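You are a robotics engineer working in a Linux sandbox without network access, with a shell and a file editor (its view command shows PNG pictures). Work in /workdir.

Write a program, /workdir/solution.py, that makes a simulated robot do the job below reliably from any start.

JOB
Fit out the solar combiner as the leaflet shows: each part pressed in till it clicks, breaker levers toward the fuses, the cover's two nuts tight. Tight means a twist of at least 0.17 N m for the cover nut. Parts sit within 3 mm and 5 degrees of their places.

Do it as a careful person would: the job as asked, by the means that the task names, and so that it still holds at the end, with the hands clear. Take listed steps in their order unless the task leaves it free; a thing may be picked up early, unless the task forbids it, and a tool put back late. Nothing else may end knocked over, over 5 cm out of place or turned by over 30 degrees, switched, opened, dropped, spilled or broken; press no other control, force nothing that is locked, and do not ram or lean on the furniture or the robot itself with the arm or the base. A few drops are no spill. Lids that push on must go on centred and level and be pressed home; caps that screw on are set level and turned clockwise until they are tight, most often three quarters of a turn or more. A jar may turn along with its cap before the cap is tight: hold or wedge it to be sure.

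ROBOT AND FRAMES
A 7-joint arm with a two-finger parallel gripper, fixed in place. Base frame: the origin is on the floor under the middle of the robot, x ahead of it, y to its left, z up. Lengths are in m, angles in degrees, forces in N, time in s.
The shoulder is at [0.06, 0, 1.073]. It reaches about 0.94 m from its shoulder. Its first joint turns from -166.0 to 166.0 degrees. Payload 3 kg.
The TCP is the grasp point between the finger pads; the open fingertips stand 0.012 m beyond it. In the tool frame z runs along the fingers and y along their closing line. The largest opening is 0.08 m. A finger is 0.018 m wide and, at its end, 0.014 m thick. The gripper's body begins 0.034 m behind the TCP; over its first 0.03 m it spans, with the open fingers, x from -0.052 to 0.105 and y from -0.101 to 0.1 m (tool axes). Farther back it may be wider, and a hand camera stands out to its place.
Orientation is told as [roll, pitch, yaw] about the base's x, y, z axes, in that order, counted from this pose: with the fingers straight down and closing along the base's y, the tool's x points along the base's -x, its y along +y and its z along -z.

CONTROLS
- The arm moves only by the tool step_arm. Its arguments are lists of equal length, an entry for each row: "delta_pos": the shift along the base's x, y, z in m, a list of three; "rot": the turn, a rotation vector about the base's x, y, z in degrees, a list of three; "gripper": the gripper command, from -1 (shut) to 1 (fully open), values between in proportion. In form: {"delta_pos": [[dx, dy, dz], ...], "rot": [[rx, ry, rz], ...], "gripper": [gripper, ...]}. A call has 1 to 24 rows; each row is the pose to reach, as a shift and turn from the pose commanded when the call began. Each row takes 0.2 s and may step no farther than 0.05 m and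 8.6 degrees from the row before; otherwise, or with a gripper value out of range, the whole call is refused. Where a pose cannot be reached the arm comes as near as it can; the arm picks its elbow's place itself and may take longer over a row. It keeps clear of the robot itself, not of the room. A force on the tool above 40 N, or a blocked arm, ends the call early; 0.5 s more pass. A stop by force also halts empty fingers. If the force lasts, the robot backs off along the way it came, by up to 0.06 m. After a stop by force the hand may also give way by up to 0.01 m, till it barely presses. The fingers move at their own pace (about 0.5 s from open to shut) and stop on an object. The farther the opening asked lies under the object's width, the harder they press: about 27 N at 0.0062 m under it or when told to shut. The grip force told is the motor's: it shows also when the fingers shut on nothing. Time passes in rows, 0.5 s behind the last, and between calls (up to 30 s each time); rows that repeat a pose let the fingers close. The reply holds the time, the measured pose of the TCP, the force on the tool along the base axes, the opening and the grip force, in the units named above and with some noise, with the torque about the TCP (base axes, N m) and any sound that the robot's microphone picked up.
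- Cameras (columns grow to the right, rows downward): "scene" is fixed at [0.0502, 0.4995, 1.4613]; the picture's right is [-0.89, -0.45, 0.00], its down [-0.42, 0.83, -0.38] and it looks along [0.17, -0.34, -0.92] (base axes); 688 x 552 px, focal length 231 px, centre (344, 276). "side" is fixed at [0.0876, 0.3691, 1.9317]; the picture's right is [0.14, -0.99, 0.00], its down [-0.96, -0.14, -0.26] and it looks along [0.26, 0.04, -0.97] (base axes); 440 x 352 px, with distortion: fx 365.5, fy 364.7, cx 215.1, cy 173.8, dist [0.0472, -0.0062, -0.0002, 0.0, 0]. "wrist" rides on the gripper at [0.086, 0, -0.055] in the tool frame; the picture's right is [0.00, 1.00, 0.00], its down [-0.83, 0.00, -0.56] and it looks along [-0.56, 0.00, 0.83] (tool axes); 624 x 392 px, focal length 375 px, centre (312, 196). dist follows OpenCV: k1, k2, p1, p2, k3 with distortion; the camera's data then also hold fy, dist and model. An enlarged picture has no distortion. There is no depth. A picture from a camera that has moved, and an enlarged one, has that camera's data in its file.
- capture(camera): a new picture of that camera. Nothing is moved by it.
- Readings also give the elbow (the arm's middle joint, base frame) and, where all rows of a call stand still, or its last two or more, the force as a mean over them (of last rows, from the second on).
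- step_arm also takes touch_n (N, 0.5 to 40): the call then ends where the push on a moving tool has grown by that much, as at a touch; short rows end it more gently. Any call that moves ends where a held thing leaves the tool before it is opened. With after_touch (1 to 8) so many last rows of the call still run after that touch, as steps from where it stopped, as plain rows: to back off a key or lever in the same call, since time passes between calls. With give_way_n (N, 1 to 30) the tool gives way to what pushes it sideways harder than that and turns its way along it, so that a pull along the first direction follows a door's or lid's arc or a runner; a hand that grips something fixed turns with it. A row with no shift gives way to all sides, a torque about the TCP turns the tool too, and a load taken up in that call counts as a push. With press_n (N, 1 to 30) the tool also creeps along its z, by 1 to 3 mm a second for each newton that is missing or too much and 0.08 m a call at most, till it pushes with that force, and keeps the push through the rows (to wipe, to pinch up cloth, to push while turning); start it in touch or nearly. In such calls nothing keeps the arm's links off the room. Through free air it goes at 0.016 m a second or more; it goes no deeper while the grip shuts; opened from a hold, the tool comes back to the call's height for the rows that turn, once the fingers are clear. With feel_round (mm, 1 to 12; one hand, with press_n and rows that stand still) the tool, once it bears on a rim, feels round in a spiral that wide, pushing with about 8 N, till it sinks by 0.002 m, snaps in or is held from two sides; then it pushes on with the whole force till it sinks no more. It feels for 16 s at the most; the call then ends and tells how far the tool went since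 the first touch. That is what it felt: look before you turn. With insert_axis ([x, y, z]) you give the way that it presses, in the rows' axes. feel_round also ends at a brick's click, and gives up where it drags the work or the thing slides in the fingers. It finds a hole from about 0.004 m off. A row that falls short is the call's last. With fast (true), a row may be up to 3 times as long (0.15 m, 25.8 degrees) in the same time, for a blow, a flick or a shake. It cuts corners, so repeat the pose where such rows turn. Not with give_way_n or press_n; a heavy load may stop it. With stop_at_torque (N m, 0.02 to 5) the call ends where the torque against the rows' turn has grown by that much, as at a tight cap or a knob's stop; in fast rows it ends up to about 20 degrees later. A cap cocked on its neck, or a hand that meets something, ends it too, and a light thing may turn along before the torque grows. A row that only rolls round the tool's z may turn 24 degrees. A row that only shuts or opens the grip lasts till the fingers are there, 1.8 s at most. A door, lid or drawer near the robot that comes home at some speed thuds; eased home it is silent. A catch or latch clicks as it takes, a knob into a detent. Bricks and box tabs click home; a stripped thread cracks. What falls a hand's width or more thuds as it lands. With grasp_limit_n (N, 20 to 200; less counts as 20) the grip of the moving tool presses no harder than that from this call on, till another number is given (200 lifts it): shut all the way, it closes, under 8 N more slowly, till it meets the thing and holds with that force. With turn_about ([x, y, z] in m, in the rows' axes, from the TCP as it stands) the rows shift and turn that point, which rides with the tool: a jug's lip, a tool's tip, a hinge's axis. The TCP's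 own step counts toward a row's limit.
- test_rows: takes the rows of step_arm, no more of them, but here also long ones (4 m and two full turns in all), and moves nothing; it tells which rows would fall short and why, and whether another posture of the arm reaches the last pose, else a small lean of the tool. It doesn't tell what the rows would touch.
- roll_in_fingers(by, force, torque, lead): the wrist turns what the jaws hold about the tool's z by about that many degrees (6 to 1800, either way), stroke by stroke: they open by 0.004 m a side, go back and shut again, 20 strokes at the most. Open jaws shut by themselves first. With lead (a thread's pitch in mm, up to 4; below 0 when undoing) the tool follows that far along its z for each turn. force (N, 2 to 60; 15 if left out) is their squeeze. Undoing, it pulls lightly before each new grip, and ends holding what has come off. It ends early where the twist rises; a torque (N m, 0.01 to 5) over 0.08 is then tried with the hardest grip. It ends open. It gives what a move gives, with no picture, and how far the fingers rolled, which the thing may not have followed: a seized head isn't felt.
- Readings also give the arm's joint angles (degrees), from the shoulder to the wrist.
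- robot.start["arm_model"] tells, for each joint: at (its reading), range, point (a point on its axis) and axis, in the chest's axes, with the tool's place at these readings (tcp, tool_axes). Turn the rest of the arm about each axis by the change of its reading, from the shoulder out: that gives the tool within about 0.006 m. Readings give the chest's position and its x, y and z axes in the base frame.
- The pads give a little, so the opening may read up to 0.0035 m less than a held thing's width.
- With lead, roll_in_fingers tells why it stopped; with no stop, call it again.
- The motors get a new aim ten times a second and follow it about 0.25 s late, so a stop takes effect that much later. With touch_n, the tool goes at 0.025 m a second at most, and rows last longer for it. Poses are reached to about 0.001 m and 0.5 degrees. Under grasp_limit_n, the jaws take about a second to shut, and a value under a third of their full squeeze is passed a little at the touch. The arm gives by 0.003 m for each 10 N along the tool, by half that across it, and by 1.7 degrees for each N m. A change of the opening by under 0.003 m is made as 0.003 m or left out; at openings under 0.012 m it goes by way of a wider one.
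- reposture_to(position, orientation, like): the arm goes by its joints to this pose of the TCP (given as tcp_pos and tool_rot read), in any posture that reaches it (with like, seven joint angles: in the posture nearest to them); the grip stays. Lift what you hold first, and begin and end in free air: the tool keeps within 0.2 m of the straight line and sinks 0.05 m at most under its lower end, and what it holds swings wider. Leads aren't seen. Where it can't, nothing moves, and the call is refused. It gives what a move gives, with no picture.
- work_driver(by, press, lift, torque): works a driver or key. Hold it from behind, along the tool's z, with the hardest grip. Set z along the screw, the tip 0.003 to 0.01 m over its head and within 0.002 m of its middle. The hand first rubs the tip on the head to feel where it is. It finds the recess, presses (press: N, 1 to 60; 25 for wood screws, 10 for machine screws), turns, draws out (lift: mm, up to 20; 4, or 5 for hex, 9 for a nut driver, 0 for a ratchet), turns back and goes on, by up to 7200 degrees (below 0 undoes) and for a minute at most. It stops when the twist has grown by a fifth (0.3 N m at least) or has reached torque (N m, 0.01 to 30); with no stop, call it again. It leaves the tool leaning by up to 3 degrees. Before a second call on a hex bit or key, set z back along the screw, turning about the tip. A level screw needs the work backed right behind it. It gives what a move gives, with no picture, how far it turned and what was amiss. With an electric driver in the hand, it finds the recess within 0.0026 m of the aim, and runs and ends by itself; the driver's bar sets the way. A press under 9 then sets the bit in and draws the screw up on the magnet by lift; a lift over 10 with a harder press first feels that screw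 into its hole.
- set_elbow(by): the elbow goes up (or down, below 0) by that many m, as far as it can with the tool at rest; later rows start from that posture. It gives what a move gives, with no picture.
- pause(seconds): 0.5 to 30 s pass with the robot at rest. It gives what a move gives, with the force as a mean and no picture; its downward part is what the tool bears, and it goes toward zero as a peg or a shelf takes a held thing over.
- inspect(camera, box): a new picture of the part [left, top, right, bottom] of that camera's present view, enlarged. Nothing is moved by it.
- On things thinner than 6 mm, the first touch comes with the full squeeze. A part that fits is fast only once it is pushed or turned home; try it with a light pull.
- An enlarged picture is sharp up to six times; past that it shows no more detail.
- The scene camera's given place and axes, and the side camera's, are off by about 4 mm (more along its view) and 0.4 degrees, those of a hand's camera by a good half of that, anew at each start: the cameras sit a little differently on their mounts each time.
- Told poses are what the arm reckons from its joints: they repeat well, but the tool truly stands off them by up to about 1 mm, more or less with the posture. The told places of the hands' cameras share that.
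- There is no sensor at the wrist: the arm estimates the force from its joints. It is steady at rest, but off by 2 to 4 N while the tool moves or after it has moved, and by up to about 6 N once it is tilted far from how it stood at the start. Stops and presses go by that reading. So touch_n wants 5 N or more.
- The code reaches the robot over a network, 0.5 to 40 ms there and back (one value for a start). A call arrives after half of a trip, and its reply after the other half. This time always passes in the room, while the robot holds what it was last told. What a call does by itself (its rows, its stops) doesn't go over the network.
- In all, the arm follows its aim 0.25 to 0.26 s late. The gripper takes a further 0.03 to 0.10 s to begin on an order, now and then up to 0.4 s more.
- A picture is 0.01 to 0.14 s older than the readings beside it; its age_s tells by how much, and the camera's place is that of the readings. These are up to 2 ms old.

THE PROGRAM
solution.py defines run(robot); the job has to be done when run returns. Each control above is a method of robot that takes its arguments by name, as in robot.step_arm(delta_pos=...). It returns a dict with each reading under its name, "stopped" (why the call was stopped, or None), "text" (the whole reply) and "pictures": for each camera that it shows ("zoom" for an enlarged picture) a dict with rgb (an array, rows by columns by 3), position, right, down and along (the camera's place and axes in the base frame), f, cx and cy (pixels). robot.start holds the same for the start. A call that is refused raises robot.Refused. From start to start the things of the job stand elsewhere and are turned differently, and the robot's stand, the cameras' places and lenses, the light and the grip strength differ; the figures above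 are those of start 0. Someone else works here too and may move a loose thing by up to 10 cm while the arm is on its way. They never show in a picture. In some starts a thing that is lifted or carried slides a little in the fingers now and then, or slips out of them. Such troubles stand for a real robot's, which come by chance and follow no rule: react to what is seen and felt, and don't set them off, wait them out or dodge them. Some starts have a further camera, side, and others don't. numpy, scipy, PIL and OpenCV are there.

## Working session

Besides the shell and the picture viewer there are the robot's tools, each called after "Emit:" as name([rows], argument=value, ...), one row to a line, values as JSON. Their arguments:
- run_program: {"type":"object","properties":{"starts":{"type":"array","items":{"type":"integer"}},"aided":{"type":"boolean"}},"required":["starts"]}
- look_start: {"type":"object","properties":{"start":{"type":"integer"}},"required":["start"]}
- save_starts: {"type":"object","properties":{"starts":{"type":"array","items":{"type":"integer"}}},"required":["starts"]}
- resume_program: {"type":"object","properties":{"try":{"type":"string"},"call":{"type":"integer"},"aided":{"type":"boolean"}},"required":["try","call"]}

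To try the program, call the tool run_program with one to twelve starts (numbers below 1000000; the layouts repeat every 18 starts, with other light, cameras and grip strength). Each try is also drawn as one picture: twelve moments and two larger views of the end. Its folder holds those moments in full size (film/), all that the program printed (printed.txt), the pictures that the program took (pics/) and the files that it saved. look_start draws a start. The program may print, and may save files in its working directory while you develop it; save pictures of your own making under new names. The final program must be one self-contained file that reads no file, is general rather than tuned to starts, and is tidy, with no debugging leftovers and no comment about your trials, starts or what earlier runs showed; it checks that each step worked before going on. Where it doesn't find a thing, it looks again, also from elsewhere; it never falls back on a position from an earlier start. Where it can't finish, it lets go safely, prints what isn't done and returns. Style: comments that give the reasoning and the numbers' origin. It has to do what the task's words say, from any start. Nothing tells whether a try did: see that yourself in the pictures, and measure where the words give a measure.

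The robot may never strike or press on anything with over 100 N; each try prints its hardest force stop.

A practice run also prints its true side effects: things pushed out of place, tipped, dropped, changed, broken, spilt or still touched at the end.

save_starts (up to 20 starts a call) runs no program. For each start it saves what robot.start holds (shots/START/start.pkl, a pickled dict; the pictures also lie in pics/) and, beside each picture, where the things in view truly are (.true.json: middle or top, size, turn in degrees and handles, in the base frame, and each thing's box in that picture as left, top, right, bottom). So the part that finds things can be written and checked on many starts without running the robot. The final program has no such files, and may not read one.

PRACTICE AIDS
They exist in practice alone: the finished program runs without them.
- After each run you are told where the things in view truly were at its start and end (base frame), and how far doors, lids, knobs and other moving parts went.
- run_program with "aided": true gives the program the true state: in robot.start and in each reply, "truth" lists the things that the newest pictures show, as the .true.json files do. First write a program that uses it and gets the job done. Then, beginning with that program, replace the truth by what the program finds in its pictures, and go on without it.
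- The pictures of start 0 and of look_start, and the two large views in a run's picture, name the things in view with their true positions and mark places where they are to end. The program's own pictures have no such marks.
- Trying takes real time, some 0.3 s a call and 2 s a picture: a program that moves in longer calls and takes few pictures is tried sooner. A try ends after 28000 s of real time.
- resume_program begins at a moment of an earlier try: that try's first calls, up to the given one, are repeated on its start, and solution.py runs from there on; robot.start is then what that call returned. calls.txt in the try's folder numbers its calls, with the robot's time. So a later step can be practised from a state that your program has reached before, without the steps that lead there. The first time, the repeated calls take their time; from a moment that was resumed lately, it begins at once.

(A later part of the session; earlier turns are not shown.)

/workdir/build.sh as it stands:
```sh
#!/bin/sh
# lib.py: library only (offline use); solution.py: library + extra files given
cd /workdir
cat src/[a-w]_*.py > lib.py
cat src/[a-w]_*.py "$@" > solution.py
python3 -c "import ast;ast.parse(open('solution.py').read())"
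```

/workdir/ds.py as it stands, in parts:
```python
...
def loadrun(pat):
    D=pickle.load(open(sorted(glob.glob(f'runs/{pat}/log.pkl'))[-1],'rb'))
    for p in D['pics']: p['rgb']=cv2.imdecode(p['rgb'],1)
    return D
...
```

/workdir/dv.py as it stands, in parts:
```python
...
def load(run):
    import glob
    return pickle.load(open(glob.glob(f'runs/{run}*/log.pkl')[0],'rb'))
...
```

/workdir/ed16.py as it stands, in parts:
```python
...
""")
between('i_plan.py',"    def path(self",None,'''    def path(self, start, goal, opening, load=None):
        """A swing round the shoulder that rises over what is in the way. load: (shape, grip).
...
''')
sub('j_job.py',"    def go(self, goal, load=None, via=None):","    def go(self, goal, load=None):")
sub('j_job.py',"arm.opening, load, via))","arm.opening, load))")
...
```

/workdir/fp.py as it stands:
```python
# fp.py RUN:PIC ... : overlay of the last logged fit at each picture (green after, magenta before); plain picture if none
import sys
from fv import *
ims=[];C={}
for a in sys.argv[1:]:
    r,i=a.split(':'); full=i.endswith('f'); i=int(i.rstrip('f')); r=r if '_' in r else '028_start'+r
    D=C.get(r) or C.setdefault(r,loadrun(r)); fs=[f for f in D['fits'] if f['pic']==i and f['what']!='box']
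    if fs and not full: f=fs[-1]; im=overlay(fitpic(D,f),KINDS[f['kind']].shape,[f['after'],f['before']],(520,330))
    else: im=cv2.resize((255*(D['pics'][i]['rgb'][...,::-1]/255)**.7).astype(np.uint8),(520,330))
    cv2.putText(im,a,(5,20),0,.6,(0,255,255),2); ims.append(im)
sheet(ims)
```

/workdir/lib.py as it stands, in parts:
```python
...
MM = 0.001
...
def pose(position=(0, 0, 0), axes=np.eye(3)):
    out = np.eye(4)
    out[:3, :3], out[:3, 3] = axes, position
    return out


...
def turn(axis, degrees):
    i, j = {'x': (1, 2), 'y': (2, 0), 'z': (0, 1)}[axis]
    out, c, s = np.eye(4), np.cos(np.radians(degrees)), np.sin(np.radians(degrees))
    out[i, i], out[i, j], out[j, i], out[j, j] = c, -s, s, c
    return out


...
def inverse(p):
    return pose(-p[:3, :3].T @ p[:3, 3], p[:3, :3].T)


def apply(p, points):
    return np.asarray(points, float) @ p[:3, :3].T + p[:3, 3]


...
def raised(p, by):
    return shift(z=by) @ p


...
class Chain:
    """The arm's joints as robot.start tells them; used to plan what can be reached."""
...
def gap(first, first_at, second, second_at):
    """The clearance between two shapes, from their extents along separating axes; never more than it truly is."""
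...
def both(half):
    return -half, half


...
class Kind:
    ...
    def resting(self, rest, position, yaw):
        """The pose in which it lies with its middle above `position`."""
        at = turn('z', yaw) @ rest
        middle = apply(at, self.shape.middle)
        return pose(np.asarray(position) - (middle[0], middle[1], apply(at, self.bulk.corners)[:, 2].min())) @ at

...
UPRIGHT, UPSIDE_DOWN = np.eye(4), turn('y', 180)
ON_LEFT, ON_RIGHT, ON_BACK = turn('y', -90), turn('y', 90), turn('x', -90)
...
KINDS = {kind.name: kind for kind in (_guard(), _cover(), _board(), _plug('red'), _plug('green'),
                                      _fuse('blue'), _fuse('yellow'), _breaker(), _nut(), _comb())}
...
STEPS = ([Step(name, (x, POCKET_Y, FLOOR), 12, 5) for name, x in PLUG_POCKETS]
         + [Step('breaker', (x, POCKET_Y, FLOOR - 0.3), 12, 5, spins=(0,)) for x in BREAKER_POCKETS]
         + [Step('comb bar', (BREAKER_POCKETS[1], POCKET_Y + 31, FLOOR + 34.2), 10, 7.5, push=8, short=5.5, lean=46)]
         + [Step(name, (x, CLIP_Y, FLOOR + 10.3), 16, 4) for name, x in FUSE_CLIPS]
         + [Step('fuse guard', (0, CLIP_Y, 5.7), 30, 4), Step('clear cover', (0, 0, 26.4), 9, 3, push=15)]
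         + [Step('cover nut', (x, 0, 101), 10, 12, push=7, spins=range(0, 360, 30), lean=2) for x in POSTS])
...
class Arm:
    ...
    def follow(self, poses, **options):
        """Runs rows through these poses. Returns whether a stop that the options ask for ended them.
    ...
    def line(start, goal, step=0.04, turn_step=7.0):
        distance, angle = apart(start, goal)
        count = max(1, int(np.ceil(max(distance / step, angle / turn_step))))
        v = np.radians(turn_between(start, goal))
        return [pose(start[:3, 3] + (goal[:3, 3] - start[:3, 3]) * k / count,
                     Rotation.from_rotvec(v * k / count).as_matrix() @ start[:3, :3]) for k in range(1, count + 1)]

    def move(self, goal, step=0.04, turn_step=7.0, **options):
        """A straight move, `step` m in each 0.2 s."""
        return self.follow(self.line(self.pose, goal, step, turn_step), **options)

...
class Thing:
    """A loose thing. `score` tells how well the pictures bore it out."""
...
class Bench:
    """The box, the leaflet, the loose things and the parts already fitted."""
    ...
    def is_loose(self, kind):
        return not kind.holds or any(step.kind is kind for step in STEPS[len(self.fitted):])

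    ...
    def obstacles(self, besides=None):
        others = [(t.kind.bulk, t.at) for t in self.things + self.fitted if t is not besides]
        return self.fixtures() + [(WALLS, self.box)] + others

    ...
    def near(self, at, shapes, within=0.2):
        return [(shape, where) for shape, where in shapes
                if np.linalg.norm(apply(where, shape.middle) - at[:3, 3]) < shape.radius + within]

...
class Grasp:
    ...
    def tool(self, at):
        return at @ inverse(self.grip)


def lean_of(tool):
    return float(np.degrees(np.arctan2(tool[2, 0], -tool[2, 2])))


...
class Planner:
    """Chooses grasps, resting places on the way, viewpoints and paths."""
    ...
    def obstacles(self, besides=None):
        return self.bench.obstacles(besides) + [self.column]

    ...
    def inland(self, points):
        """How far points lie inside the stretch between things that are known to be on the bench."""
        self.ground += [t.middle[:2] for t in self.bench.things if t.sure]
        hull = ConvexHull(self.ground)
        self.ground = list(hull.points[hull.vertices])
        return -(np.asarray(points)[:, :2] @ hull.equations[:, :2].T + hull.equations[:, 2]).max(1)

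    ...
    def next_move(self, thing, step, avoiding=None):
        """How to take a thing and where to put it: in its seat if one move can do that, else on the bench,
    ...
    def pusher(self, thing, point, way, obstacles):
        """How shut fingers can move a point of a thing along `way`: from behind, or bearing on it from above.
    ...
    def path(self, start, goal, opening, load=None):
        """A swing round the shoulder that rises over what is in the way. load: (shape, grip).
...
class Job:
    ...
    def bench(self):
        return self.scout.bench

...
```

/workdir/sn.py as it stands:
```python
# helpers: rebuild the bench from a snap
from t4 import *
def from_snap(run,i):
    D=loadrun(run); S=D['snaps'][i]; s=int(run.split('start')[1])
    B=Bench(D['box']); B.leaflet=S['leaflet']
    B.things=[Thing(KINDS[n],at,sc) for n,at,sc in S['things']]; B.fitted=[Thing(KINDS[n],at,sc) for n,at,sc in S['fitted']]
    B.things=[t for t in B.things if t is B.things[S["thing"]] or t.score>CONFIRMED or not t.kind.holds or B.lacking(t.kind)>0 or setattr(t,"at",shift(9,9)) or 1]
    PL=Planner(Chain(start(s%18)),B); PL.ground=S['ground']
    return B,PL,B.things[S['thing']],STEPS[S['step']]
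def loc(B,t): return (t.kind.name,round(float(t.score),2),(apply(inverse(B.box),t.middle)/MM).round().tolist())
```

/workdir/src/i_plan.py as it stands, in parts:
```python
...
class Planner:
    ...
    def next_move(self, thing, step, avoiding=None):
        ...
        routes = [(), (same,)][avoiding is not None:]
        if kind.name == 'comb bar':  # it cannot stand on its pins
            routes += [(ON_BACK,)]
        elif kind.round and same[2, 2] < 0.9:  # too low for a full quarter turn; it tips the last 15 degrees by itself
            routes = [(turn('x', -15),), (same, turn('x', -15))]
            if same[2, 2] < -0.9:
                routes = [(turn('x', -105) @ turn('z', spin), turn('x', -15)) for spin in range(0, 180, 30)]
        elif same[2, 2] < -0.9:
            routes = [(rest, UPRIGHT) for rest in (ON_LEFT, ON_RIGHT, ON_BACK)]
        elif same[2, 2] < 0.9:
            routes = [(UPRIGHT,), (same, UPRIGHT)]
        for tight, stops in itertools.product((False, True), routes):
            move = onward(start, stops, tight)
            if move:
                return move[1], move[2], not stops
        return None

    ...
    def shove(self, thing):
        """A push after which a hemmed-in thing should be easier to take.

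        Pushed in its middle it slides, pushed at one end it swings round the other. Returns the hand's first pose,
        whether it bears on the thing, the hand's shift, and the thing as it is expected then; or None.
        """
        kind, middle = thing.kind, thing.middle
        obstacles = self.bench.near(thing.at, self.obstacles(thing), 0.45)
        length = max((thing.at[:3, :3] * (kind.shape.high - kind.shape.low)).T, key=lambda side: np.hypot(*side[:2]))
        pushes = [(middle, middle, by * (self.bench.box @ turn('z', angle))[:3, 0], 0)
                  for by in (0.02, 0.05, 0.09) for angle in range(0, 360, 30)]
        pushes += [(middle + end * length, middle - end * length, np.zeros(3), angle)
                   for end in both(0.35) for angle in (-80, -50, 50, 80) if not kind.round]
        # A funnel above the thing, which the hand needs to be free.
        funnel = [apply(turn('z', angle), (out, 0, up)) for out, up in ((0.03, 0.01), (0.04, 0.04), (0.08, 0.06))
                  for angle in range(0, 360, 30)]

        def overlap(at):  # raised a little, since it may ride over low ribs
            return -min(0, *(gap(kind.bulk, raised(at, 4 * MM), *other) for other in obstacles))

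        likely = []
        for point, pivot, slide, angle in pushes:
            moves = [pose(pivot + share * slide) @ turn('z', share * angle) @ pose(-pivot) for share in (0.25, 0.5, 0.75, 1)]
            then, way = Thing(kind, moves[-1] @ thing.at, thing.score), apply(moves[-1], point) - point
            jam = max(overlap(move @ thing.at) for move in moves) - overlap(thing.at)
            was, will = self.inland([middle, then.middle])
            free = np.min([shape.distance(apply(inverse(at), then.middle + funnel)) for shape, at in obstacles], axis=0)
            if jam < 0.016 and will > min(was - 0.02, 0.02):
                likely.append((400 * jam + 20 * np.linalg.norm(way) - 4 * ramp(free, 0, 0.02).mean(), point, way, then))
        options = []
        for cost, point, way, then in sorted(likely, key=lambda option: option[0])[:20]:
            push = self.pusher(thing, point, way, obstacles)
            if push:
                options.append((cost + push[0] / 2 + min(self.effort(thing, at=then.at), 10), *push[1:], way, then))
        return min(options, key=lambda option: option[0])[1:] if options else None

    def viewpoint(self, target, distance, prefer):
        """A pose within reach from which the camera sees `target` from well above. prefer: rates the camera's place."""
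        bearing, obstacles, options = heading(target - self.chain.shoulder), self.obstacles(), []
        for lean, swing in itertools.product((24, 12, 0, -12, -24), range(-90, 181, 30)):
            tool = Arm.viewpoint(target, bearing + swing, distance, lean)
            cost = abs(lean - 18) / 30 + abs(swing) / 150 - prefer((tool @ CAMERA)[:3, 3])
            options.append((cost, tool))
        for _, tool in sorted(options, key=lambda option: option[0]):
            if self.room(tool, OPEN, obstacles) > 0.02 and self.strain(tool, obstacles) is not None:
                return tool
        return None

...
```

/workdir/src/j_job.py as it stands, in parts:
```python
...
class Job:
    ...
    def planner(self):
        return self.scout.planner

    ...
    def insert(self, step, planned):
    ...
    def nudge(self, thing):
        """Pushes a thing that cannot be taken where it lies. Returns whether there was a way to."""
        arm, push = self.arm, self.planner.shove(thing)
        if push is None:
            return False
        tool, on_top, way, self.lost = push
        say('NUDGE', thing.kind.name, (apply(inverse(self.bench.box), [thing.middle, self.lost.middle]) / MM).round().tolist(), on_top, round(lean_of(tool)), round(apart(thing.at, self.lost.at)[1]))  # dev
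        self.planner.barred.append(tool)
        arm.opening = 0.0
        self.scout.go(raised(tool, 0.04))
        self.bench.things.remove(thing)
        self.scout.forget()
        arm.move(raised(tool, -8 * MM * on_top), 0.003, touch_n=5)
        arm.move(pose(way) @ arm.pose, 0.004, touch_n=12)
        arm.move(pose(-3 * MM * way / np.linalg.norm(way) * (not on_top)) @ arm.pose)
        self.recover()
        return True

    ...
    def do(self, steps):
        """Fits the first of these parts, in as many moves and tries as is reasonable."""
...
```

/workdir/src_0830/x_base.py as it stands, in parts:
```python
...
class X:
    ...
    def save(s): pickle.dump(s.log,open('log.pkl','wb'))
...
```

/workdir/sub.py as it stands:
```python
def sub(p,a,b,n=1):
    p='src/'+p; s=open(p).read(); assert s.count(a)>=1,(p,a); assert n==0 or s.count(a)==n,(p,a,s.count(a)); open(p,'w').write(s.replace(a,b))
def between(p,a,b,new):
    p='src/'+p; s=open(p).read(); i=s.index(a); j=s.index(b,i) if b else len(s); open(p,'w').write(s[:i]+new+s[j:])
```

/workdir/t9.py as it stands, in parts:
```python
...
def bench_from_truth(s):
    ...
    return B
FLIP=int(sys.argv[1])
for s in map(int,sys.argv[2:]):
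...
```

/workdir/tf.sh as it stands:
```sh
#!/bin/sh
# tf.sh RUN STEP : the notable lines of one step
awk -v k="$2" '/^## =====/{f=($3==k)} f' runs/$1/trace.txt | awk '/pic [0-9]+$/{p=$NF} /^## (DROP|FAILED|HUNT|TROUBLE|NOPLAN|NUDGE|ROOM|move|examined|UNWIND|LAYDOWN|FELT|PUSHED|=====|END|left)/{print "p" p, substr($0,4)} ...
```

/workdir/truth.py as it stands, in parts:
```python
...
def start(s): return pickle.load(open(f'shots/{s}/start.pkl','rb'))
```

```bash
cd /workdir && python3 - <<'E'
s=open('t9.py').read(); i=s.index('FLIP=int')
open('t42.py','w').write(s[:i]+'''FLIP=0
name,n=sys.argv[1].replace('_',' '),int(sys.argv[2]); rng=np.random.default_rng(1)
for s in map(int,sys.argv[3:]):
    B=bench_from_truth(s); PL=Planner(Chain(start(s)),B); PL.inland([[0,0,0]]); st=STEPS[n]; K=st.kind
    B.fitted=[Thing(x.kind,B.box@x.seats[0],1) for x in STEPS[:n]]; B.things=[t for t in B.things if B.is_loose(t.kind) and t.kind is not K]
    for rn,rest in (('down',UPSIDE_DOWN),('down33',turn('x',147)),('back',ON_BACK),('end',ON_LEFT)):
        while True:
            p=apply(B.box,(rng.uniform(-.3,.3),rng.uniform(-.15,.12),0)); at=K.resting(rest,p,rng.uniform(0,360))
            if min(gap(K.bulk,at,*o) for o in B.obstacles())>.005: break
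        th=Thing(K,at,.8); B.things.append(th); txt=''; t0=time.time()
        for k in range(5):
            mv=PL.next_move(th,st)
            if not mv: txt+='FAIL'; break
            g,goal,last=mv; txt+=f'w{g.width*1e3:.0f} {round(lean_of(g.tool(th.at)))}>{round(lean_of(g.tool(goal)))}, '
            th.at=goal
            if last: break
        B.things.remove(th); print(s,rn,(apply(inverse(B.box),p)/MM).round()[:2],txt,f'{time.time()-t0:.0f}s',flush=True)
''')
E
(timeout 500 python3 t42.py fuse_guard 11 0 1 > o1.txt &  timeout 500 python3 t42.py fuse_guard 11 2 3 ; wait; cat o1.txt)
```

```text
2 down [197. -40.] w66 65>-25, w66 55>-35, w49 0>0,  8s
2 down33 [-283.   53.] w66 -20>70, w66 -30>60, w49 0>0,  7s
2 back [-276.   -7.] w49 -20>70, w49 0>0,  2s
2 end [-263.   23.] w66 50>-40, w49 0>0,  2s
3 down [-211.   71.] FAIL 1s
3 down33 [ 278. -109.] w66 -20>70, w66 -35>55, w49 0>0,  7s
3 back [-285.   32.] w49 -20>70, w49 0>0,  2s
3 end [196.  89.] w66 -35>55, w49 0>0,  2s
0 down [-276.   -7.] w66 -20>70, w66 60>-30, w49 0>0,  8s
0 down33 [-211.   71.] FAIL 1s
0 back [ 278. -109.] w49 70>-20, w49 0>0,  3s
0 end [ 199. -133.] w66 70>-20, w49 0>0,  3s
1 down [-236.   21.] w66 55>-35, w66 50>-40, w49 0>0,  9s
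1 down33 [298. -84.] w66 -40>50, w66 55>-35, w49 0>0,  8s
1 back [ 208. -116.] w49 -20>70, w49 0>0,  2s
1 end [205. -45.] w66 55>-35, w49 0>0,  2s
```

```bash
cd /workdir && python3 - <<'E'
from sub import *
sub('i_plan.py',"routes = [(rest, UPRIGHT) for rest in (ON_LEFT, ON_RIGHT, ON_BACK)]","routes = [(rest, UPRIGHT) for rest in (ON_LEFT, ON_RIGHT, ON_BACK)] + [(same, ON_LEFT, UPRIGHT)]")
E
./build.sh; N=14 sh tf.sh 028_start66 1; N=16 sh tf.sh 028_start61 6; N=10 sh tf.sh 028_start71 9; cat t35.py t31.py
```

```text
p ===== 1 green plug 423
p36 examined green plug [(0.69,'te [0.6,-1.1,0.2] z 0.749 tilt 90')]
p37 move green plug -19 70 45 False from [-331,-183,9]
p38 TROUBLE the fingers met something on the way to the green plug
p40 examined green plug [(0.69,'te [-0.1,-0.7,0.3] z 0.749 tilt 90')]
p41 move green plug -19 70 45 False from [-302,-172,9]
p44 move green plug 0 0 45 True from [-115,-175,27]
p47 DROP green plug [-46,40,94] pic 47
p49 HUNT green plug (0.59,'[-91.4,-85.9,21][-73.2,-69.2,-87]','te [0.1,0.3,-1] z 0.761 tilt 93')
p50 examined green plug [(0.59,'te [0.1,0.3,-1] z 0.761 tilt 93')]
p51 NOPLAN green plug
p51 NUDGE green plug [[-86,-59,22],[-96,-76,22]] True 0 0
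p54 HUNT green plug ((0.65),'[-79.9,-33.6,23][56.2,-84.6,65.9]','te [0.6,0.5,-0.3] z 0.761 tilt 93')
p55 examined green plug [(0.76,'te [1.2,-0.7,-1.2] z 0.761 tilt 93')]
p ===== 6 comb bar 575
p90 examined comb bar [(0.75,'te [-0.4,0.8,-0.2] z 0.746 tilt 90')]
p90 move comb bar 0 0 20 False from [-269,-40,6]
p93 DROP comb bar [-240,-34,36] pic 93
p96 examined comb bar [(0.74,'te [-0.8,1,-0.1] z 0.746 tilt 90')]
p96 move comb bar 0 0 20 False from [-268,-39,6]
p99 move comb bar 50 -40 20 True from [-295,20,6]
p102 DROP comb bar [-43,88,99] pic 102
p104 HUNT comb bar (0.61,'[-82.1,93.4,31.9][-2.1,-130.6,102.7]','te [0.6,0.6,0.4] z 0.768 tilt 100')
p105 examined comb bar [(0.69,'te [0.7,0.7,0.1] z 0.768 tilt 100')]
p105 NOPLAN comb bar
p105 NUDGE comb bar [[-87,73,28],[-87,163,28]] True 0 0
p108 HUNT comb bar (0.61,'[-82.3,93.4,32.5][-1.7,-129.8,103.2]','te [0.8,0.6,-0.4] z 0.768 tilt 100')
p109 examined comb bar [(0.7,'te [0.8,0.7,-0.5] z 0.768 tilt 100')]
p109 NOPLAN comb bar
p109 NUDGE comb bar [[-87,73,28],[-177,73,28]] True 0 0
p ===== 9 yellow fuse 2073
p154 examined yellow fuse [(0.75,'te [0.4,-0.1,0.3] z 0.753 tilt 153')]
p154 NOPLAN yellow fuse
p155 examined cover nut [(0.67,'te [0.4,-1.2,0.1] z 0.752 tilt 0')]
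p155 move cover nut 5 5 22 False from [-135,-77,12]
p159 examined yellow fuse [(0.75,'te [0.7,-0.1,0.3] z 0.753 tilt 153')]
p159 NOPLAN yellow fuse
p160 examined cover nut [(0.65,'te [-0.2,-0.4,0.2] z 0.752 tilt 0')]
p160 move cover nut 10 10 22 False from [-65,-169,12]
p161 TROUBLE the cover nut is not where it was
from sn import *
for a in sys.argv[1:]:
    run,i=a.split(':'); B,PL,th,st=from_snap(run,int(i)); t0=time.time()
    mv=PL.next_move(th,st); t1=time.time()
    if mv: print(a,loc(B,th),'MOVE',round(lean_of(mv[0].tool(th.at))),round(mv[0].width/MM),round(t1-t0)); continue
    r=PL.shove(th)
    if not r: print(a,loc(B,th),'NONE',round(t1-t0),round(time.time()-t1)); continue
    f,top,way,then=r; inv=inverse(B.box)
    print(a,loc(B,th),'->',loc(B,then)[2],round(apart(th.at,then.at)[1]),'eff',round(PL.effort(th,at=then.at),1),'top' if top else 'side',(apply(inv,f[:3,3])/MM).round().tolist(),round(wrap(tool_yaw(f)-heading(B.box[:,0]))),round(lean_of(f)),round(t1-t0),round(time.time()-t1),flush=True)
from sn import *
run=sys.argv[1]
for i in map(int,sys.argv[2:]):
    B,PL,th,st=from_snap(run,i); t0=time.time(); out=[loc(B,th),(inverse(B.box)@th.at)[:3,:3].round(2).tolist()]
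    for k in range(4):
        mv=PL.next_move(th,st)
        if not mv: out.append('FAIL'); break
        g,goal,last=mv; out.append(f'{round(lean_of(g.tool(th.at)))}>{round(lean_of(g.tool(goal)))} w{round(g.width/MM)}'); th.at=th.kind.levelled(goal,TABLE_Z)
        if last: break
    print(i,out,round(time.time()-t0))
```

```bash
cd /workdir && python3 fp.py 66:50f 66:55f 61:105f 71:154f 71:159f 71:158f; grep -A9 "NUDGE comb" runs/028_start61/trace.txt | head -12 | cut -c1-200;  grep -c NUDGE runs/028_start66/trace.txt; grep NUDGE runs/028_start66/trace.txt | cut -c9-80 | head -12
```

```text
## NUDGE comb bar [[-87.0, 73.0, 28.0], [-87.0, 163.0, 28.0]] True 0 0
[369] t652.6  (8, [-3.5, -7.2, -116.4])  z0.8315 F[1.1, 0.6, -1.6] M[-0.06, 0.11, 0.1] w0.0 g30.7  || p[0.3468, 0.5468, 0.8315] r[0.2, -0.2, 90.3] j[40, 34, 22, 112, -20, 38, -15]
[370] t654.4  (17, [-0.8, 0.2, -48.1]) {'touch_n': 5} z0.8185 F[2.9, 0.5, 0.5] M[-0.04, 0.24, 0.12] w0.0 g30.3 ["stopped in row 7: the force on the tool changed by as much as was asked; the commanded 
[371] t659.0  (20, [55.2, 55.4, -0.0]) {'touch_n': 12} z0.8178 F[1.5, 1.2, 0.1] M[0.0, 0.31, 0.08] w0.0 g30.1  || p[0.4008, 0.6023, 0.8178] r[0.3, -0.1, 90.3] j[43, 46, 20, 92, -20, 46, -18]
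[372] t660.1  (3, [8.9, 8.3, 0.7]) {'touch_n': 12} z0.8188 F[1.0, 1.4, 0.6] M[-0.01, 0.03, -0.05] w0.0 g30.2  || p[0.4099, 0.6108, 0.8188] r[0.3, -0.1, 90.3] j[43, 48, 20, 88, -20, 48, -19]
[373] t660.8  (1, [0.0, 0.0, 0.0])  z0.819 F[1.0, 1.4, 0.6] M[-0.01, 0.01, -0.07] w0.0 g30.0  || p[0.4101, 0.6108, 0.819] r[0.3, -0.2, 90.3] j[43, 48, 20, 88, -20, 48, -19]
[374] t661.8  (1, [0.0, 0.0, 0.0])  z0.8191 F[2.3, -0.4, 0.0] M[0.1, 0.11, 0.01] w0.0061 g0.2  || p[0.41, 0.6109, 0.8191] r[0.2, -0.2, 89.8] j[44, 48, 20, 88, -20, 48, -19]
[375] t663.3  (5, [0.0, 0.0, 70.0])  z0.8888 F[3.3, -0.8, 1.4] M[0.04, 0.34, -0.22] w0.0061 g0.0  || p[0.4101, 0.6104, 0.8888] r[0.3, -0.2, 89.8] j[42, 41, 22, 89, -18, 54, -20]
[376] t665.3  (7, [-20.8, -35.1, 87.2])  z0.9764 F[1.1, 0.9, 0.5] M[0.05, 0.22, 0.1] w0.08 g0.1  || p[0.3889, 0.5763, 0.9764] r[-0.2, 12.1, 60.2] j[46, 34, 19, 84, -10, 76, 6]
[377] capture pic 106
--
## NUDGE comb bar [[-87.0, 73.0, 28.0], [-177.0, 73.0, 28.0]] True 0 0
30
 green plug [[-86.0, -59.0, 22.0], [-96.0, -76.0, 22.0]] True 0 0
 green plug [[-86.0, -59.0, 22.0], [-86.0, -39.0, 22.0]] True 0 0
 green plug [[-87.0, -57.0, 22.0], [-97.0, -40.0, 22.0]] True 20 0
 green plug [[-87.0, -56.0, 21.0], [-97.0, -39.0, 21.0]] True 20 0
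 green plug [[-88.0, -55.0, 21.0], [-98.0, -38.0, 21.0]] True -35 0
 green plug [[-87.0, -55.0, 22.0], [-77.0, -38.0, 22.0]] True -20 0
 green plug [[-88.0, -45.0, 21.0], [-75.0, -54.0, 21.0]] True -20 50
 green plug [[-84.0, -53.0, 21.0], [-104.0, -53.0, 21.0]] False 0 0
 green plug [[-95.0, -53.0, 16.0], [-85.0, -36.0, 16.0]] True -20 0
 green plug [[-93.0, -53.0, 15.0], [-93.0, -33.0, 15.0]] True 35 0
 green plug [[-93.0, -51.0, 16.0], [-83.0, -68.0, 16.0]] True 20 0
 green plug [[-93.0, -53.0, 15.0], [-83.0, -35.0, 15.0]] True 35 0
```

View /workdir/v/p.png

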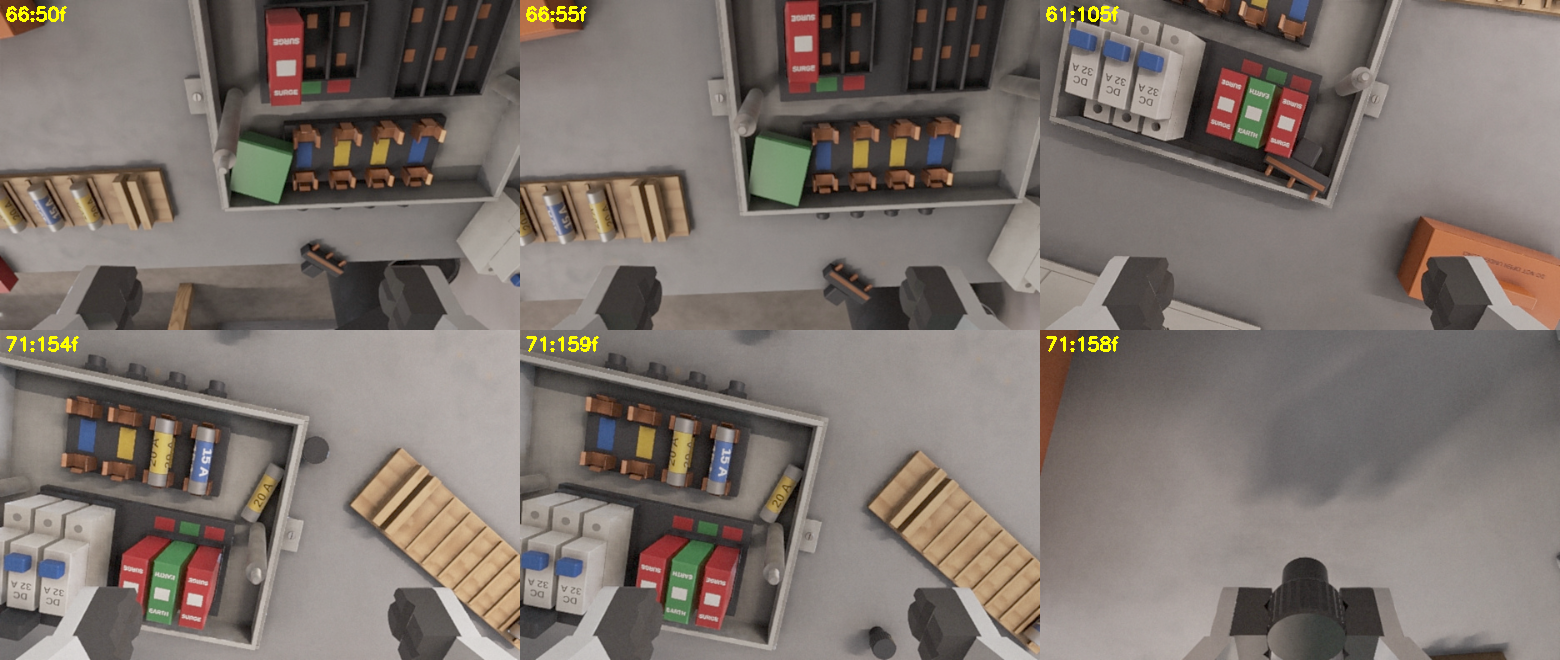

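```bash
cd /workdir && cat src/e8.py; grep -A3 "NUDGE" runs/028_start66/trace.txt | grep -v '^--' | sed 's/||.*//; s/\["stopped in row/ST/; s/: the force.*//' | cut -c1-130 | head -24; grep -n "NOPLAN" runs/028_start66/trace.txt | head -2;  grep -B2 "NOPLAN" runs/028_start66/trace.txt | head -3 | cut -c1-60; grep -B2 "NOPLAN" runs/028_start61/trace.txt | head -3 | cut -c1-60; grep -B2 "NOPLAN yellow" runs/028_start71/trace.txt | head -3 | cut -c1-60; grep -c NOPLAN runs/028_start71/trace.txt; grep NOPLAN runs/028_start71/trace.txt | head -3; tail -3 runs/028_start66/calls.txt | cut -c1-100
```

```text
def run(robot):
    global REC
    st=pickle.load(open('/workdir/shots/57/start.pkl','rb')); lg=pickle.load(open('/workdir/runs/025_start57/log.pkl','rb'))
    robot.start['arm_model']=st['arm_model']
    REC=robot=Rec(robot); job=REC.job=Job(robot); job.scout.bench=Bench(lg['box']); job.scout.planner=Planner(job.arm.chain,job.bench)
    for _ in range(3):
        try: job.withdraw(); break
        except Trouble as t: print(t)
    print(job.arm.joints, job.arm.pose[:3,3])
## NUDGE green plug [[-86.0, -59.0, 22.0], [-96.0, -76.0, 22.0]] True 0 0
[153] t352.0  (6, [-48.5, -43.8, -101.3])  z0.8284 F[-2.8, 0.3, 0.3] M[-0.02, -0.18, 0.05] w0.0 g19.9  
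[154] t355.9  (16, [-0.1, 0.3, -47.9]) {'touch_n': 5} z0.7852 F[0.0, -1.3, -0.2] M[-0.03, -0.01, -0.06] w0.0 g19.9 ST 16
[155] t357.4  (5, [-19.3, -5.2, 0.0]) {'touch_n': 12} z0.7849 F[0.5, 0.0, 0.3] M[0.02, -0.04, -0.11] w0.0 g21.0  
## NUDGE green plug [[-86.0, -59.0, 22.0], [-86.0, -39.0, 22.0]] True 0 0
[169] t419.1  (20, [-10.6, -20.7, -79.6])  z0.8595 F[-0.7, -0.2, -0.5] M[-0.11, 0.01, 0.02] w0.0 g18.4  
[170] t421.3  (8, [-3.3, -6.2, -29.0])  z0.8304 F[-0.5, -1.2, -0.6] M[0.12, 0.0, -0.03] w0.0 g18.4  
[171] t425.1  (16, [0.4, 0.3, -47.9]) {'touch_n': 5} z0.7865 F[-2.2, -0.4, 1.5] M[0.12, -0.13, 0.02] w0.0 g18.7 ST 16
## NUDGE green plug [[-87.0, -57.0, 22.0], [-97.0, -40.0, 22.0]] True 20 0
[185] t481.2  (12, [-26.6, -1.1, -109.3])  z0.8307 F[-0.4, -1.3, 0.6] M[0.08, 0.13, 0.02] w0.0 g21.6  
[186] t485.3  (17, [-0.5, -0.2, -48.2]) {'touch_n': 5} z0.7865 F[-1.9, -1.1, -0.9] M[0.14, -0.04, -0.03] w0.0 g21.0 ST 17
[187] t486.8  (5, [5.2, 19.3, -0.0]) {'touch_n': 12} z0.7859 F[-1.5, -1.5, 0.1] M[0.14, -0.05, -0.1] w0.0 g21.0  
## NUDGE green plug [[-87.0, -56.0, 21.0], [-97.0, -39.0, 21.0]] True 20 0
[201] t544.8  (20, [23.1, 13.5, -65.9])  z0.8736 F[-1.3, -1.3, -0.1] M[0.16, -0.16, 0.11] w0.0 g21.2  
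[202] t547.9  (13, [13.0, 7.0, -42.0])  z0.8308 F[-0.7, -1.3, 0.7] M[0.1, 0.12, -0.05] w0.0 g20.7  
[203] t551.8  (16, [0.3, 0.2, -47.2]) {'touch_n': 5} z0.7887 F[-2.0, -0.7, -0.1] M[0.15, -0.06, -0.17] w0.0 g21.1 ST 16
## NUDGE green plug [[-88.0, -55.0, 21.0], [-98.0, -38.0, 21.0]] True -35 0
[219] t615.7  (20, [-64.5, -12.9, -99.4])  z0.8303 F[-1.6, 0.1, 0.2] M[-0.01, -0.04, -0.25] w0.0 g21.0  
[220] t619.7  (17, [0.9, 0.5, -48.2]) {'touch_n': 5} z0.7869 F[-2.4, 0.4, 0.4] M[0.02, 0.05, -0.26] w0.0 g20.5 ST 17
[221] t621.2  (5, [5.2, 19.3, -0.0]) {'touch_n': 12} z0.7865 F[-2.7, -0.3, -0.3] M[0.01, -0.11, -0.34] w0.0 g20.7  
## NUDGE green plug [[-87.0, -55.0, 22.0], [-77.0, -38.0, 22.0]] True -20 0
[237] t687.6  (15, [-61.6, -20.4, -98.0])  z0.8323 F[-2.2, -1.1, -1.3] M[-0.06, -0.08, -0.18] w0.0 g20.3  
[238] t691.6  (17, [0.6, -0.0, -48.9]) {'touch_n': 5} z0.7874 F[-3.4, -0.6, -0.1] M[-0.04, -0.25, -0.06] w0.0 g20.2 ST 17
[239] t693.3  (6, [19.3, 5.2, -0.0]) {'touch_n': 12} z0.788 F[-3.6, 0.0, 3.0] M[0.07, -0.15, -0.16] w0.0 g19.7  
217:## NOPLAN green plug
238:## NOPLAN green plug
[152] inspect pic 51
## top 0.28 [0.58 0.67 0.71]
## NOPLAN green plug
[368] capture pic 105
## examined comb bar [(0.69, 'true-est [0.7, 0.7, 0.1] z 0.7
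## NOPLAN comb bar
[357] capture pic 105
## examined yellow fuse [(0.74, 'true-est [0.6, -0.6, -0.3] 
## NOPLAN yellow fuse
20
## NOPLAN yellow fuse
## NOPLAN yellow fuse
## NOPLAN yellow fuse
1496 3954.3 s step_arm
1497 3955.2 s step_arm
1498 3956.8 s step_arm
```

```bash
cd /workdir && python3 - <<'E'
from sub import *
sub('j_job.py',"""        arm.move(raised(tool, -8 * MM * on_top), 0.003, touch_n=5)
        arm.move(pose(way) @ arm.pose, 0.004, touch_n=12)
""","""        arm.move(raised(tool, -8 * MM * on_top), 0.003, touch_n=8)
        start = raised(arm.pose, -3 * MM * on_top)  # after a touch it barely presses; this gives about 10 N to drag with
        arm.follow([start] + arm.line(start, pose(way) @ start, 0.004), touch_n=24 if on_top else 12)
""")
E
./build.sh; cat > src/e9.py <<'E'
def run(robot):
    global REC
    st=pickle.load(open(f'/workdir/shots/{int(RUN.split("start")[1])%18}/start.pkl','rb')); lg=pickle.load(open(f'/workdir/runs/{RUN}/log.pkl','rb')); S=lg['snaps'][SNAP]
    robot.start['arm_model']=st['arm_model']
    REC=robot=Rec(robot); job=REC.job=Job(robot); B=job.scout.bench=Bench(lg['box']); job.scout.planner=Planner(job.arm.chain,B); job.arm.mount=lg['mount']
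    B.leaflet=S['leaflet']; B.things=[Thing(KINDS[n],at,sc) for n,at,sc in S['things']]; B.fitted=[Thing(KINDS[n],at,sc) for n,at,sc in S['fitted']]; job.planner.ground=S['ground']
    k=len(B.fitted); say('=====',k,'x',0); n=[0]; nudge=job.nudge
    def limited(t):
        n[0]+=1
        if n[0]>8: raise KeyError('enough')
        return nudge(t)
    job.nudge=limited
    try: job.do(STEPS[k:]); print('ok')
    except Exception as e: print(repr(e)[:200])
    robot.save(box=B.box,mount=job.arm.mount)
E
ls shots | tr '\n' ' '; cat > t43.py <<'E'
from sn import *
B,PL,th,st=from_snap('028_start71',int(sys.argv[1])); print(loc(B,th),(inverse(B.box)@th.at)[:3,1].round(2))
obs=B.near(th.at,PL.obstacles(th),.45); inv=inverse(B.box)
length=th.at[:3,1]*.051
for e in (0,-.35,.35):
  for ang in range(0,360,60):
    way=.02*(B.box@turn('z',ang))[:3,0]; r=PL.pusher(th,th.middle+e*length,way,obs)
    print(e,(apply(inv,th.middle+e*length)/MM).round()[:2],ang,r and (round(r[0],1),r[2],round(lean_of(r[1]))))
E
python3 - <<'E'
import sys; sys.path.insert(0,'/workdir')
from sn import *
D=loadrun('028_start71'); print([(i,s['step']) for i,s in enumerate(D['snaps'])])
E
python3 t43.py 12
```

```text
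0 1 10 11 12 13 14 15 16 17 2 3 4 5 57 6 7 8 9 [(0, 8), (1, 8), (2, 8), (3, 8), (4, 8), (5, 8), (6, 8), (7, 8), (8, 8), (9, 8), (10, 8), (11, 9), (12, 9), (13, 9), (14, 9), (15, 9), (16, 9), (17, 9), (18, 9), (19, 9)]
('yellow fuse', 0.75, [-102.0, -34.0, 13.0]) [-0.32 -0.95  0.01]
0 [-102.  -34.] 0 None
0 [-102.  -34.] 60 None
0 [-102.  -34.] 120 None
0 [-102.  -34.] 180 None
0 [-102.  -34.] 240 None
0 [-102.  -34.] 300 (4.9, True, 35)
-0.35 [-96. -17.] 0 None
-0.35 [-96. -17.] 60 None
-0.35 [-96. -17.] 120 None
-0.35 [-96. -17.] 180 None
-0.35 [-96. -17.] 240 None
-0.35 [-96. -17.] 300 None
0.35 [-107.  -51.] 0 None
0.35 [-107.  -51.] 60 None
0.35 [-107.  -51.] 120 None
0.35 [-107.  -51.] 180 None
0.35 [-107.  -51.] 240 None
0.35 [-107.  -51.] 300 (3.9, True, 35)
```

```bash
cd /workdir && python3 - <<'E'
from sub import *
sub('i_plan.py',"""key=lambda option: option[0])[:20]:
            push = self.pusher(thing, point, way, obstacles)
""","""key=lambda option: option[0]):
            push = len(options) < 12 and self.pusher(thing, point, way, obstacles)
""")
sub('i_plan.py',"""        pushes = [(middle, middle, by * (self.bench.box @ turn('z', angle))[:3, 0], 0)
                  for by in (0.02, 0.05, 0.09) for angle in range(0, 360, 30)]
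        pushes += [(middle + end * length, middle - end * length, np.zeros(3), angle)
                   for end in both(0.35) for angle in (-80, -50, 50, 80) if not kind.round]
""","""        slides = [by * (self.bench.box @ turn('z', angle))[:3, 0] for by in (0.02, 0.05, 0.09) for angle in range(0, 360, 30)]
        pushes = [(middle, middle, slide, 0) for slide in slides]
        for end in () if kind.round else (0.35 * length, -0.35 * length):
            pushes += [(middle + end, middle - end, np.zeros(3), angle) for angle in (-80, -50, 50, 80)]
            pushes += [(middle + end, middle, slide, 0) for slide in slides
                       if slide @ end > 0.6 * np.linalg.norm(slide) * np.linalg.norm(end)]
""")
sub('i_plan.py',"Pushed in its middle it slides, pushed at one end it swings round the other. Returns the hand's first pose,\n        whether it bears on the thing, the hand's shift, and the thing as it is expected then; or None.",
"Pushed in its middle or drawn by one end it slides, pushed across one end it swings round the other. Returns\n        the hand's first pose, whether it bears on the thing, the hand's shift, and the thing as expected then; or None.")
E
./build.sh; python3 t35.py 028_start71:12 028_start61:0 028_start66:0; grep -n "" runs/028_start61/calls.txt | sed -n 364,369p; awk '/NOPLAN yellow/{c++; if(c==1||c==12) print prev} /^\[[0-9]+\] t/{prev=substr($0,1,40)}' runs/028_start71/trace.txt;  awk '/NOPLAN/{c++; if(c==1) print prev} /^\[[0-9]+\] t/{prev=substr($0,1,40)}' runs/028_start61/trace.txt runs/028_start66/trace.txt; python3 - <<'E'
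import sys; sys.path.insert(0,'/workdir')
from sn import *
for i in (0,5,10): B,PL,th,st=from_snap('028_start71',i); print(loc(B,th))
E
```

```text
028_start71:12 ('yellow fuse', 0.75, [-102.0, -34.0, 13.0]) -> [-102.0, -54.0, 13.0] 0 eff inf top [-99.0, -31.0, 36.0] -135 20 1 27
028_start61:0 ('comb bar', 0.69, [-87.0, 73.0, 28.0]) -> [-107.0, 73.0, 28.0] 0 eff inf side [-38.0, 78.0, 42.0] -90 -20 1 9
028_start66:0 ('green plug', 0.59, [-86.0, -59.0, 22.0]) -> [-86.0, -39.0, 22.0] 0 eff inf top [-74.0, -59.0, 50.0] 90 0 1 17
364:364 619.1 s capture
365:365 623.5 s step_arm
366:366 623.6 s capture
367:367 631.6 s step_arm
368:368 631.6 s capture
369:369 652.6 s step_arm
[356] t657.7  (13, [103.4, 94.8, -29.2])
[546] t1200.8  (6, [-41.1, 81.3, 98.5]) 
[367] t631.6  (11, [-70.7, 104.4, -14.7]
('yellow fuse', 0.74, [-99.0, -34.0, 13.0])
('yellow fuse', 0.78, [-99.0, -35.0, 13.0])
('yellow fuse', 0.75, [-101.0, -33.0, 13.0])
```

```bash
cd /workdir && sed -i 's/^    global REC$/    global REC\n    RUN,SNAP=CASES[min(CASES,key=lambda t:abs(t-robot.start["t"]))]/' src/e9.py && echo "CASES={657.7:('028_start71',0),631.6:('028_start61',0),345:('028_start66',0)}" >> src/e9.py && ./build.sh src/x_dev.py src/e9.py
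```

```text
(no output)
```

Emit:
resume_program(try="028_start71", call=356, aided=true)

```text
start 71: the program ran to its end; ended at 1159 s after 128 calls; force stops 1, the hardest at 40 N; side effects: none; picture: runs/029_start71/film.png
truly, at the start (base frame, m): clear cover middle [0.73, 0.143, 0.787], turned 133.0 degrees; blue string fuse middle [0.189, 0.642, 0.755], turned -73.0 degrees; yellow string fuse middle [0.201, 0.604, 0.755], turned -73.0 degrees; yellow string fuse middle [0.224, 0.527, 0.755], turned -73.0 degrees; blue string fuse middle [0.212, 0.566, 0.755], turned -73.0 degrees; fuse guard middle [0.353, 0.7, 0.766], turned 156.0 degrees; red surge plug middle [0.094, 0.765, 0.749], turned 58.0 degrees; circuit breaker middle [0.495, 0.103, 0.777], turned -42.0 degrees; green surge plug middle [0.068, 0.719, 0.749], turned 139.0 degrees; circuit breaker middle [0.499, 0.193, 0.777], turned -51.0 degrees; red surge plug middle [0.103, 0.463, 0.749], turned 63.0 degrees; circuit breaker middle [0.59, 0.03, 0.777], turned -79.0 degrees; comb bar middle [0.423, 0.556, 0.746], turned -72.0 degrees; cover nut middle [0.263, 0.291, 0.752], turned -84.0 degrees; cover nut middle [0.278, 0.405, 0.752], turned 124.0 degrees; fuse board middle [0.214, 0.56, 0.749], turned -73.0 degrees
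truly, at the end (base frame, m): clear cover middle [0.73, 0.143, 0.787], turned 133.0 degrees; blue string fuse middle [0.189, 0.642, 0.755], turned -73.0 degrees; yellow string fuse middle [0.329, 0.403, 0.753], turned -65.0 degrees; yellow string fuse middle [0.224, 0.527, 0.755], turned -73.0 degrees; blue string fuse middle [0.358, 0.362, 0.767], turned -45.0 degrees; fuse guard middle [0.353, 0.7, 0.766], turned 156.0 degrees; red surge plug middle [0.44, 0.409, 0.783], turned 135.0 degrees; circuit breaker middle [0.503, 0.345, 0.793], turned -45.0 degrees; green surge plug middle [0.425, 0.424, 0.783], turned 135.0 degrees; circuit breaker middle [0.488, 0.36, 0.793], turned -45.0 degrees; red surge plug middle [0.409, 0.44, 0.783], turned 135.0 degrees; circuit breaker middle [0.473, 0.375, 0.793], turned -45.0 degrees; comb bar middle [0.51, 0.382, 0.813], turned -47.0 degrees; cover nut middle [0.263, 0.291, 0.752], turned -84.0 degrees; cover nut middle [0.278, 0.405, 0.752], turned 124.0 degrees; fuse board middle [0.214, 0.56, 0.749], turned -73.0 degrees
KeyError('enough')
```

Emit:
resume_program(try="028_start61", call=367, aided=true)

```text
start 61: the program ran to its end; ended at 1013 s after 126 calls; force stops 0; side effects: none; picture: runs/030_start61/film.png
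truly, at the start (base frame, m): clear cover middle [0.63, 0.235, 0.787], turned -39.0 degrees; blue string fuse middle [0.015, 0.556, 0.755], turned -35.0 degrees; yellow string fuse middle [0.048, 0.533, 0.755], turned -35.0 degrees; yellow string fuse middle [0.114, 0.488, 0.755], turned -35.0 degrees; blue string fuse middle [0.081, 0.51, 0.755], turned -35.0 degrees; fuse guard middle [0.244, 0.718, 0.766], turned -45.0 degrees; red surge plug middle [0.399, 0.775, 0.749], turned 11.0 degrees; circuit breaker middle [0.401, 0.221, 0.777], turned -69.0 degrees; green surge plug middle [0.038, 0.702, 0.749], turned -102.0 degrees; circuit breaker middle [0.483, 0.117, 0.777], turned -44.0 degrees; red surge plug middle [0.436, 0.592, 0.749], turned 72.0 degrees; circuit breaker middle [0.515, 0.061, 0.777], turned -22.0 degrees; comb bar middle [0.138, 0.597, 0.746], turned -148.0 degrees; cover nut middle [0.252, 0.315, 0.752], turned -30.0 degrees; cover nut middle [0.079, 0.638, 0.752], turned -176.0 degrees; fuse board middle [0.086, 0.507, 0.749], turned -35.0 degrees
truly, at the end (base frame, m): clear cover middle [0.63, 0.235, 0.787], turned -39.0 degrees; blue string fuse middle [0.015, 0.556, 0.755], turned -35.0 degrees; yellow string fuse middle [0.048, 0.533, 0.755], turned -35.0 degrees; yellow string fuse middle [0.114, 0.488, 0.755], turned -35.0 degrees; blue string fuse middle [0.081, 0.51, 0.755], turned -35.0 degrees; fuse guard middle [0.244, 0.72, 0.766], turned -45.0 degrees; red surge plug middle [0.338, 0.51, 0.783], turned -45.0 degrees; circuit breaker middle [0.418, 0.431, 0.793], turned -45.0 degrees; green surge plug middle [0.354, 0.495, 0.783], turned 135.0 degrees; circuit breaker middle [0.402, 0.446, 0.793], turned -45.0 degrees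; red surge plug middle [0.369, 0.48, 0.783], turned 135.0 degrees; circuit breaker middle [0.433, 0.416, 0.793], turned -45.0 degrees; comb bar middle [0.345, 0.546, 0.768], turned -53.0 degrees; cover nut middle [0.252, 0.315, 0.752], turned -30.0 degrees; cover nut middle [0.079, 0.638, 0.752], turned -176.0 degrees; fuse board middle [0.086, 0.507, 0.749], turned -35.0 degrees
KeyError('enough')
```

```bash
cd /workdir; for r in 029_start71 030_start61; do grep -A4 NUDGE runs/$r/trace.txt | grep -E "NUDGE|touch_n" | sed 's/||.*//; s/\["stopped in row/ST/; s/: the force.*//; s/ M\[.*g[0-9.]* / /; s/\.0\b//g' | cut -c1-110 | head -24; done; grep TROUBLE runs/029_start71/trace.txt | cut -c1-100
```

```text
## NUDGE yellow fuse [[-99, -34, 13], [-99, -54, 13]] True -20 0
[4] t698.1  (16, [0.2, 0.4, -47.7]) {'touch_n': 8} z0.7746 F[1.9, -0.7, -1.1] ST 16
[5] t700  (7, [-14.1, -14.1, -3]) {'touch_n': 24} z0.774 F[2.9, -2.5, 8.7]  
## NUDGE yellow fuse [[-100, -45, 13], [-82, -55, 13]] True 20 0
[19] t759.2  (17, [-0.4, -0.5, -48]) {'touch_n': 8} z0.7744 F[-0.6, -0.1, -0.2] ST 17
[20] t760.9  (6, [5.2, -19.3, -3]) {'touch_n': 24} z0.7745 F[1.4, 1.1, 7.5]  
## NUDGE yellow fuse [[-100, -44, 12], [-90, -62, 12]] True 20 0
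[34] t820.3  (16, [0.8, -0.5, -47.8]) {'touch_n': 8} z0.7746 F[-3.8, -0.9, 7.3] ST 16
[35] t822  (6, [-5.2, -19.3, -3]) {'touch_n': 24} z0.7711 F[-1.5, -0.6, -1.1]  
## NUDGE yellow fuse [[-100, -43, 13], [-90, -61, 13]] True 35 0
[48] t879.7  (17, [0, -0.3, -48.1]) {'touch_n': 8} z0.7749 F[-1.4, -1.4, 1.4] ST 17
[49] t881.5  (6, [-5.2, -19.3, -3]) {'touch_n': 24} z0.7749 F[-1.7, -2, 9.9]  
## NUDGE yellow fuse [[-100, -48, 13], [-83, -58, 13]] True 20 0
[64] t942.9  (16, [0.4, 0.4, -48]) {'touch_n': 8} z0.7744 F[0.3, 1.2, 0.2] ST 16
## NUDGE yellow fuse [[-101, -48, 13], [-83, -58, 13]] True 35 0
[83] t1009.2  (17, [-0.7, -0.1, -48.5]) {'touch_n': 8} z0.7749 F[-0.5, -0.6, 1] ST 17
[84] t1010.9  (6, [5.2, -19.3, -3]) {'touch_n': 24} z0.775 F[1.6, 1.1, 8.1]  
## NUDGE yellow fuse [[-93, -53, 13], [-83, -36, 13]] True 35 0
[99] t1071.7  (17, [0.1, -0.2, -48]) {'touch_n': 8} z0.7752 F[0.1, -0.9, 1.8] ST 17
[100] t1073.6  (7, [19.3, 5.2, -3]) {'touch_n': 24} z0.7747 F[-3.4, -1.5, 9.9]  
## NUDGE yellow fuse [[-83, -37, 13], [-83, -87, 13]] True 20 0
[115] t1134.9  (16, [0.8, 0, -46.8]) {'touch_n': 8} z0.7743 F[0, 0.3, 1.6] ST 16
[116] t1137.4  (14, [-35.3, -35.4, -3]) {'touch_n': 24} z0.7744 F[-0.5, 1.5, 2.1] ['stops so far: 1, the harde
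## NUDGE comb bar [[-87, 73, 28], [-107, 73, 28]] False -20 0
[6] t655.6  (14, [0.3, -0.1, -40.6]) {'touch_n': 8} z0.7818 F[1.2, 0.4, 0]  
## NUDGE comb bar [[-86, 71, 30], [-96, 88, 30]] True 0 0
[21] t721.5  (17, [0.3, 0.5, -48.3]) {'touch_n': 8} z0.7882 F[1.4, 0.9, 2] ST 17
[22] t722.9  (6, [5.1, 19.3, -3]) {'touch_n': 24} z0.7885 F[0.3, 0.6, 7.7] ST 4
## NUDGE comb bar [[-87, 73, 28], [-107, 73, 28]] False 20 0
[35] t754  (14, [-0.6, -0.8, -39.5]) {'touch_n': 8} z0.7826 F[2, 1, -0.2]  
[36] t755.7  (6, [-14.2, 14.1, 0]) {'touch_n': 12} z0.7853 F[6, -5.3, 5.7]  
## NUDGE comb bar [[-86, 71, 29], [-96, 89, 29]] True 0 0
[50] t820.8  (16, [0.2, -0.4, -47.5]) {'touch_n': 8} z0.7881 F[1.7, 0.8, 1.7] ST 16
[51] t822.1  (6, [5.1, 19.3, -3]) {'touch_n': 24} z0.7881 F[-1.1, -2.1, 6.6] ST 4
## NUDGE comb bar [[-86, 73, 28], [-106, 73, 28]] False -20 0
[66] t864.3  (14, [-0.5, 0.6, -39.5]) {'touch_n': 8} z0.7869 F[0.9, -0.6, -0.8]  
[67] t866  (6, [-14.2, 14.1, 0]) {'touch_n': 12} z0.7877 F[2, -1.6, 1.2]  
## NUDGE comb bar [[-87, 73, 27], [-107, 73, 27]] False 20 0
[84] t909  (14, [-0, 0.7, -40.6]) {'touch_n': 8} z0.7852 F[2, -1.5, 1.4]  
[85] t910.7  (6, [-14.2, 14.1, 0]) {'touch_n': 12} z0.7866 F[3.7, -1.2, 3.6]  
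## NUDGE comb bar [[-87, 72, 28], [-104, 82, 28]] True 0 0
[98] t947.6  (17, [0.5, -0.6, -48.4]) {'touch_n': 8} z0.7902 F[1.1, -0.8, 4.3] ST 17
[99] t949.4  (6, [-5.2, 19.3, -3]) {'touch_n': 24} z0.7895 F[2, -7.3, 8.9]  
## NUDGE comb bar [[-87, 71, 28], [-104, 81, 28]] True 0 0
[113] t989.2  (16, [-0.8, -0, -47.9]) {'touch_n': 8} z0.7894 F[1.1, -0.7, 2.3] ST 16
[114] t990.6  (6, [-5.2, 19.3, -3]) {'touch_n': 24} z0.7894 F[2.8, 0.8, 1.8] ST 4
## TROUBLE the yellow fuse does not come to lie as needed
```

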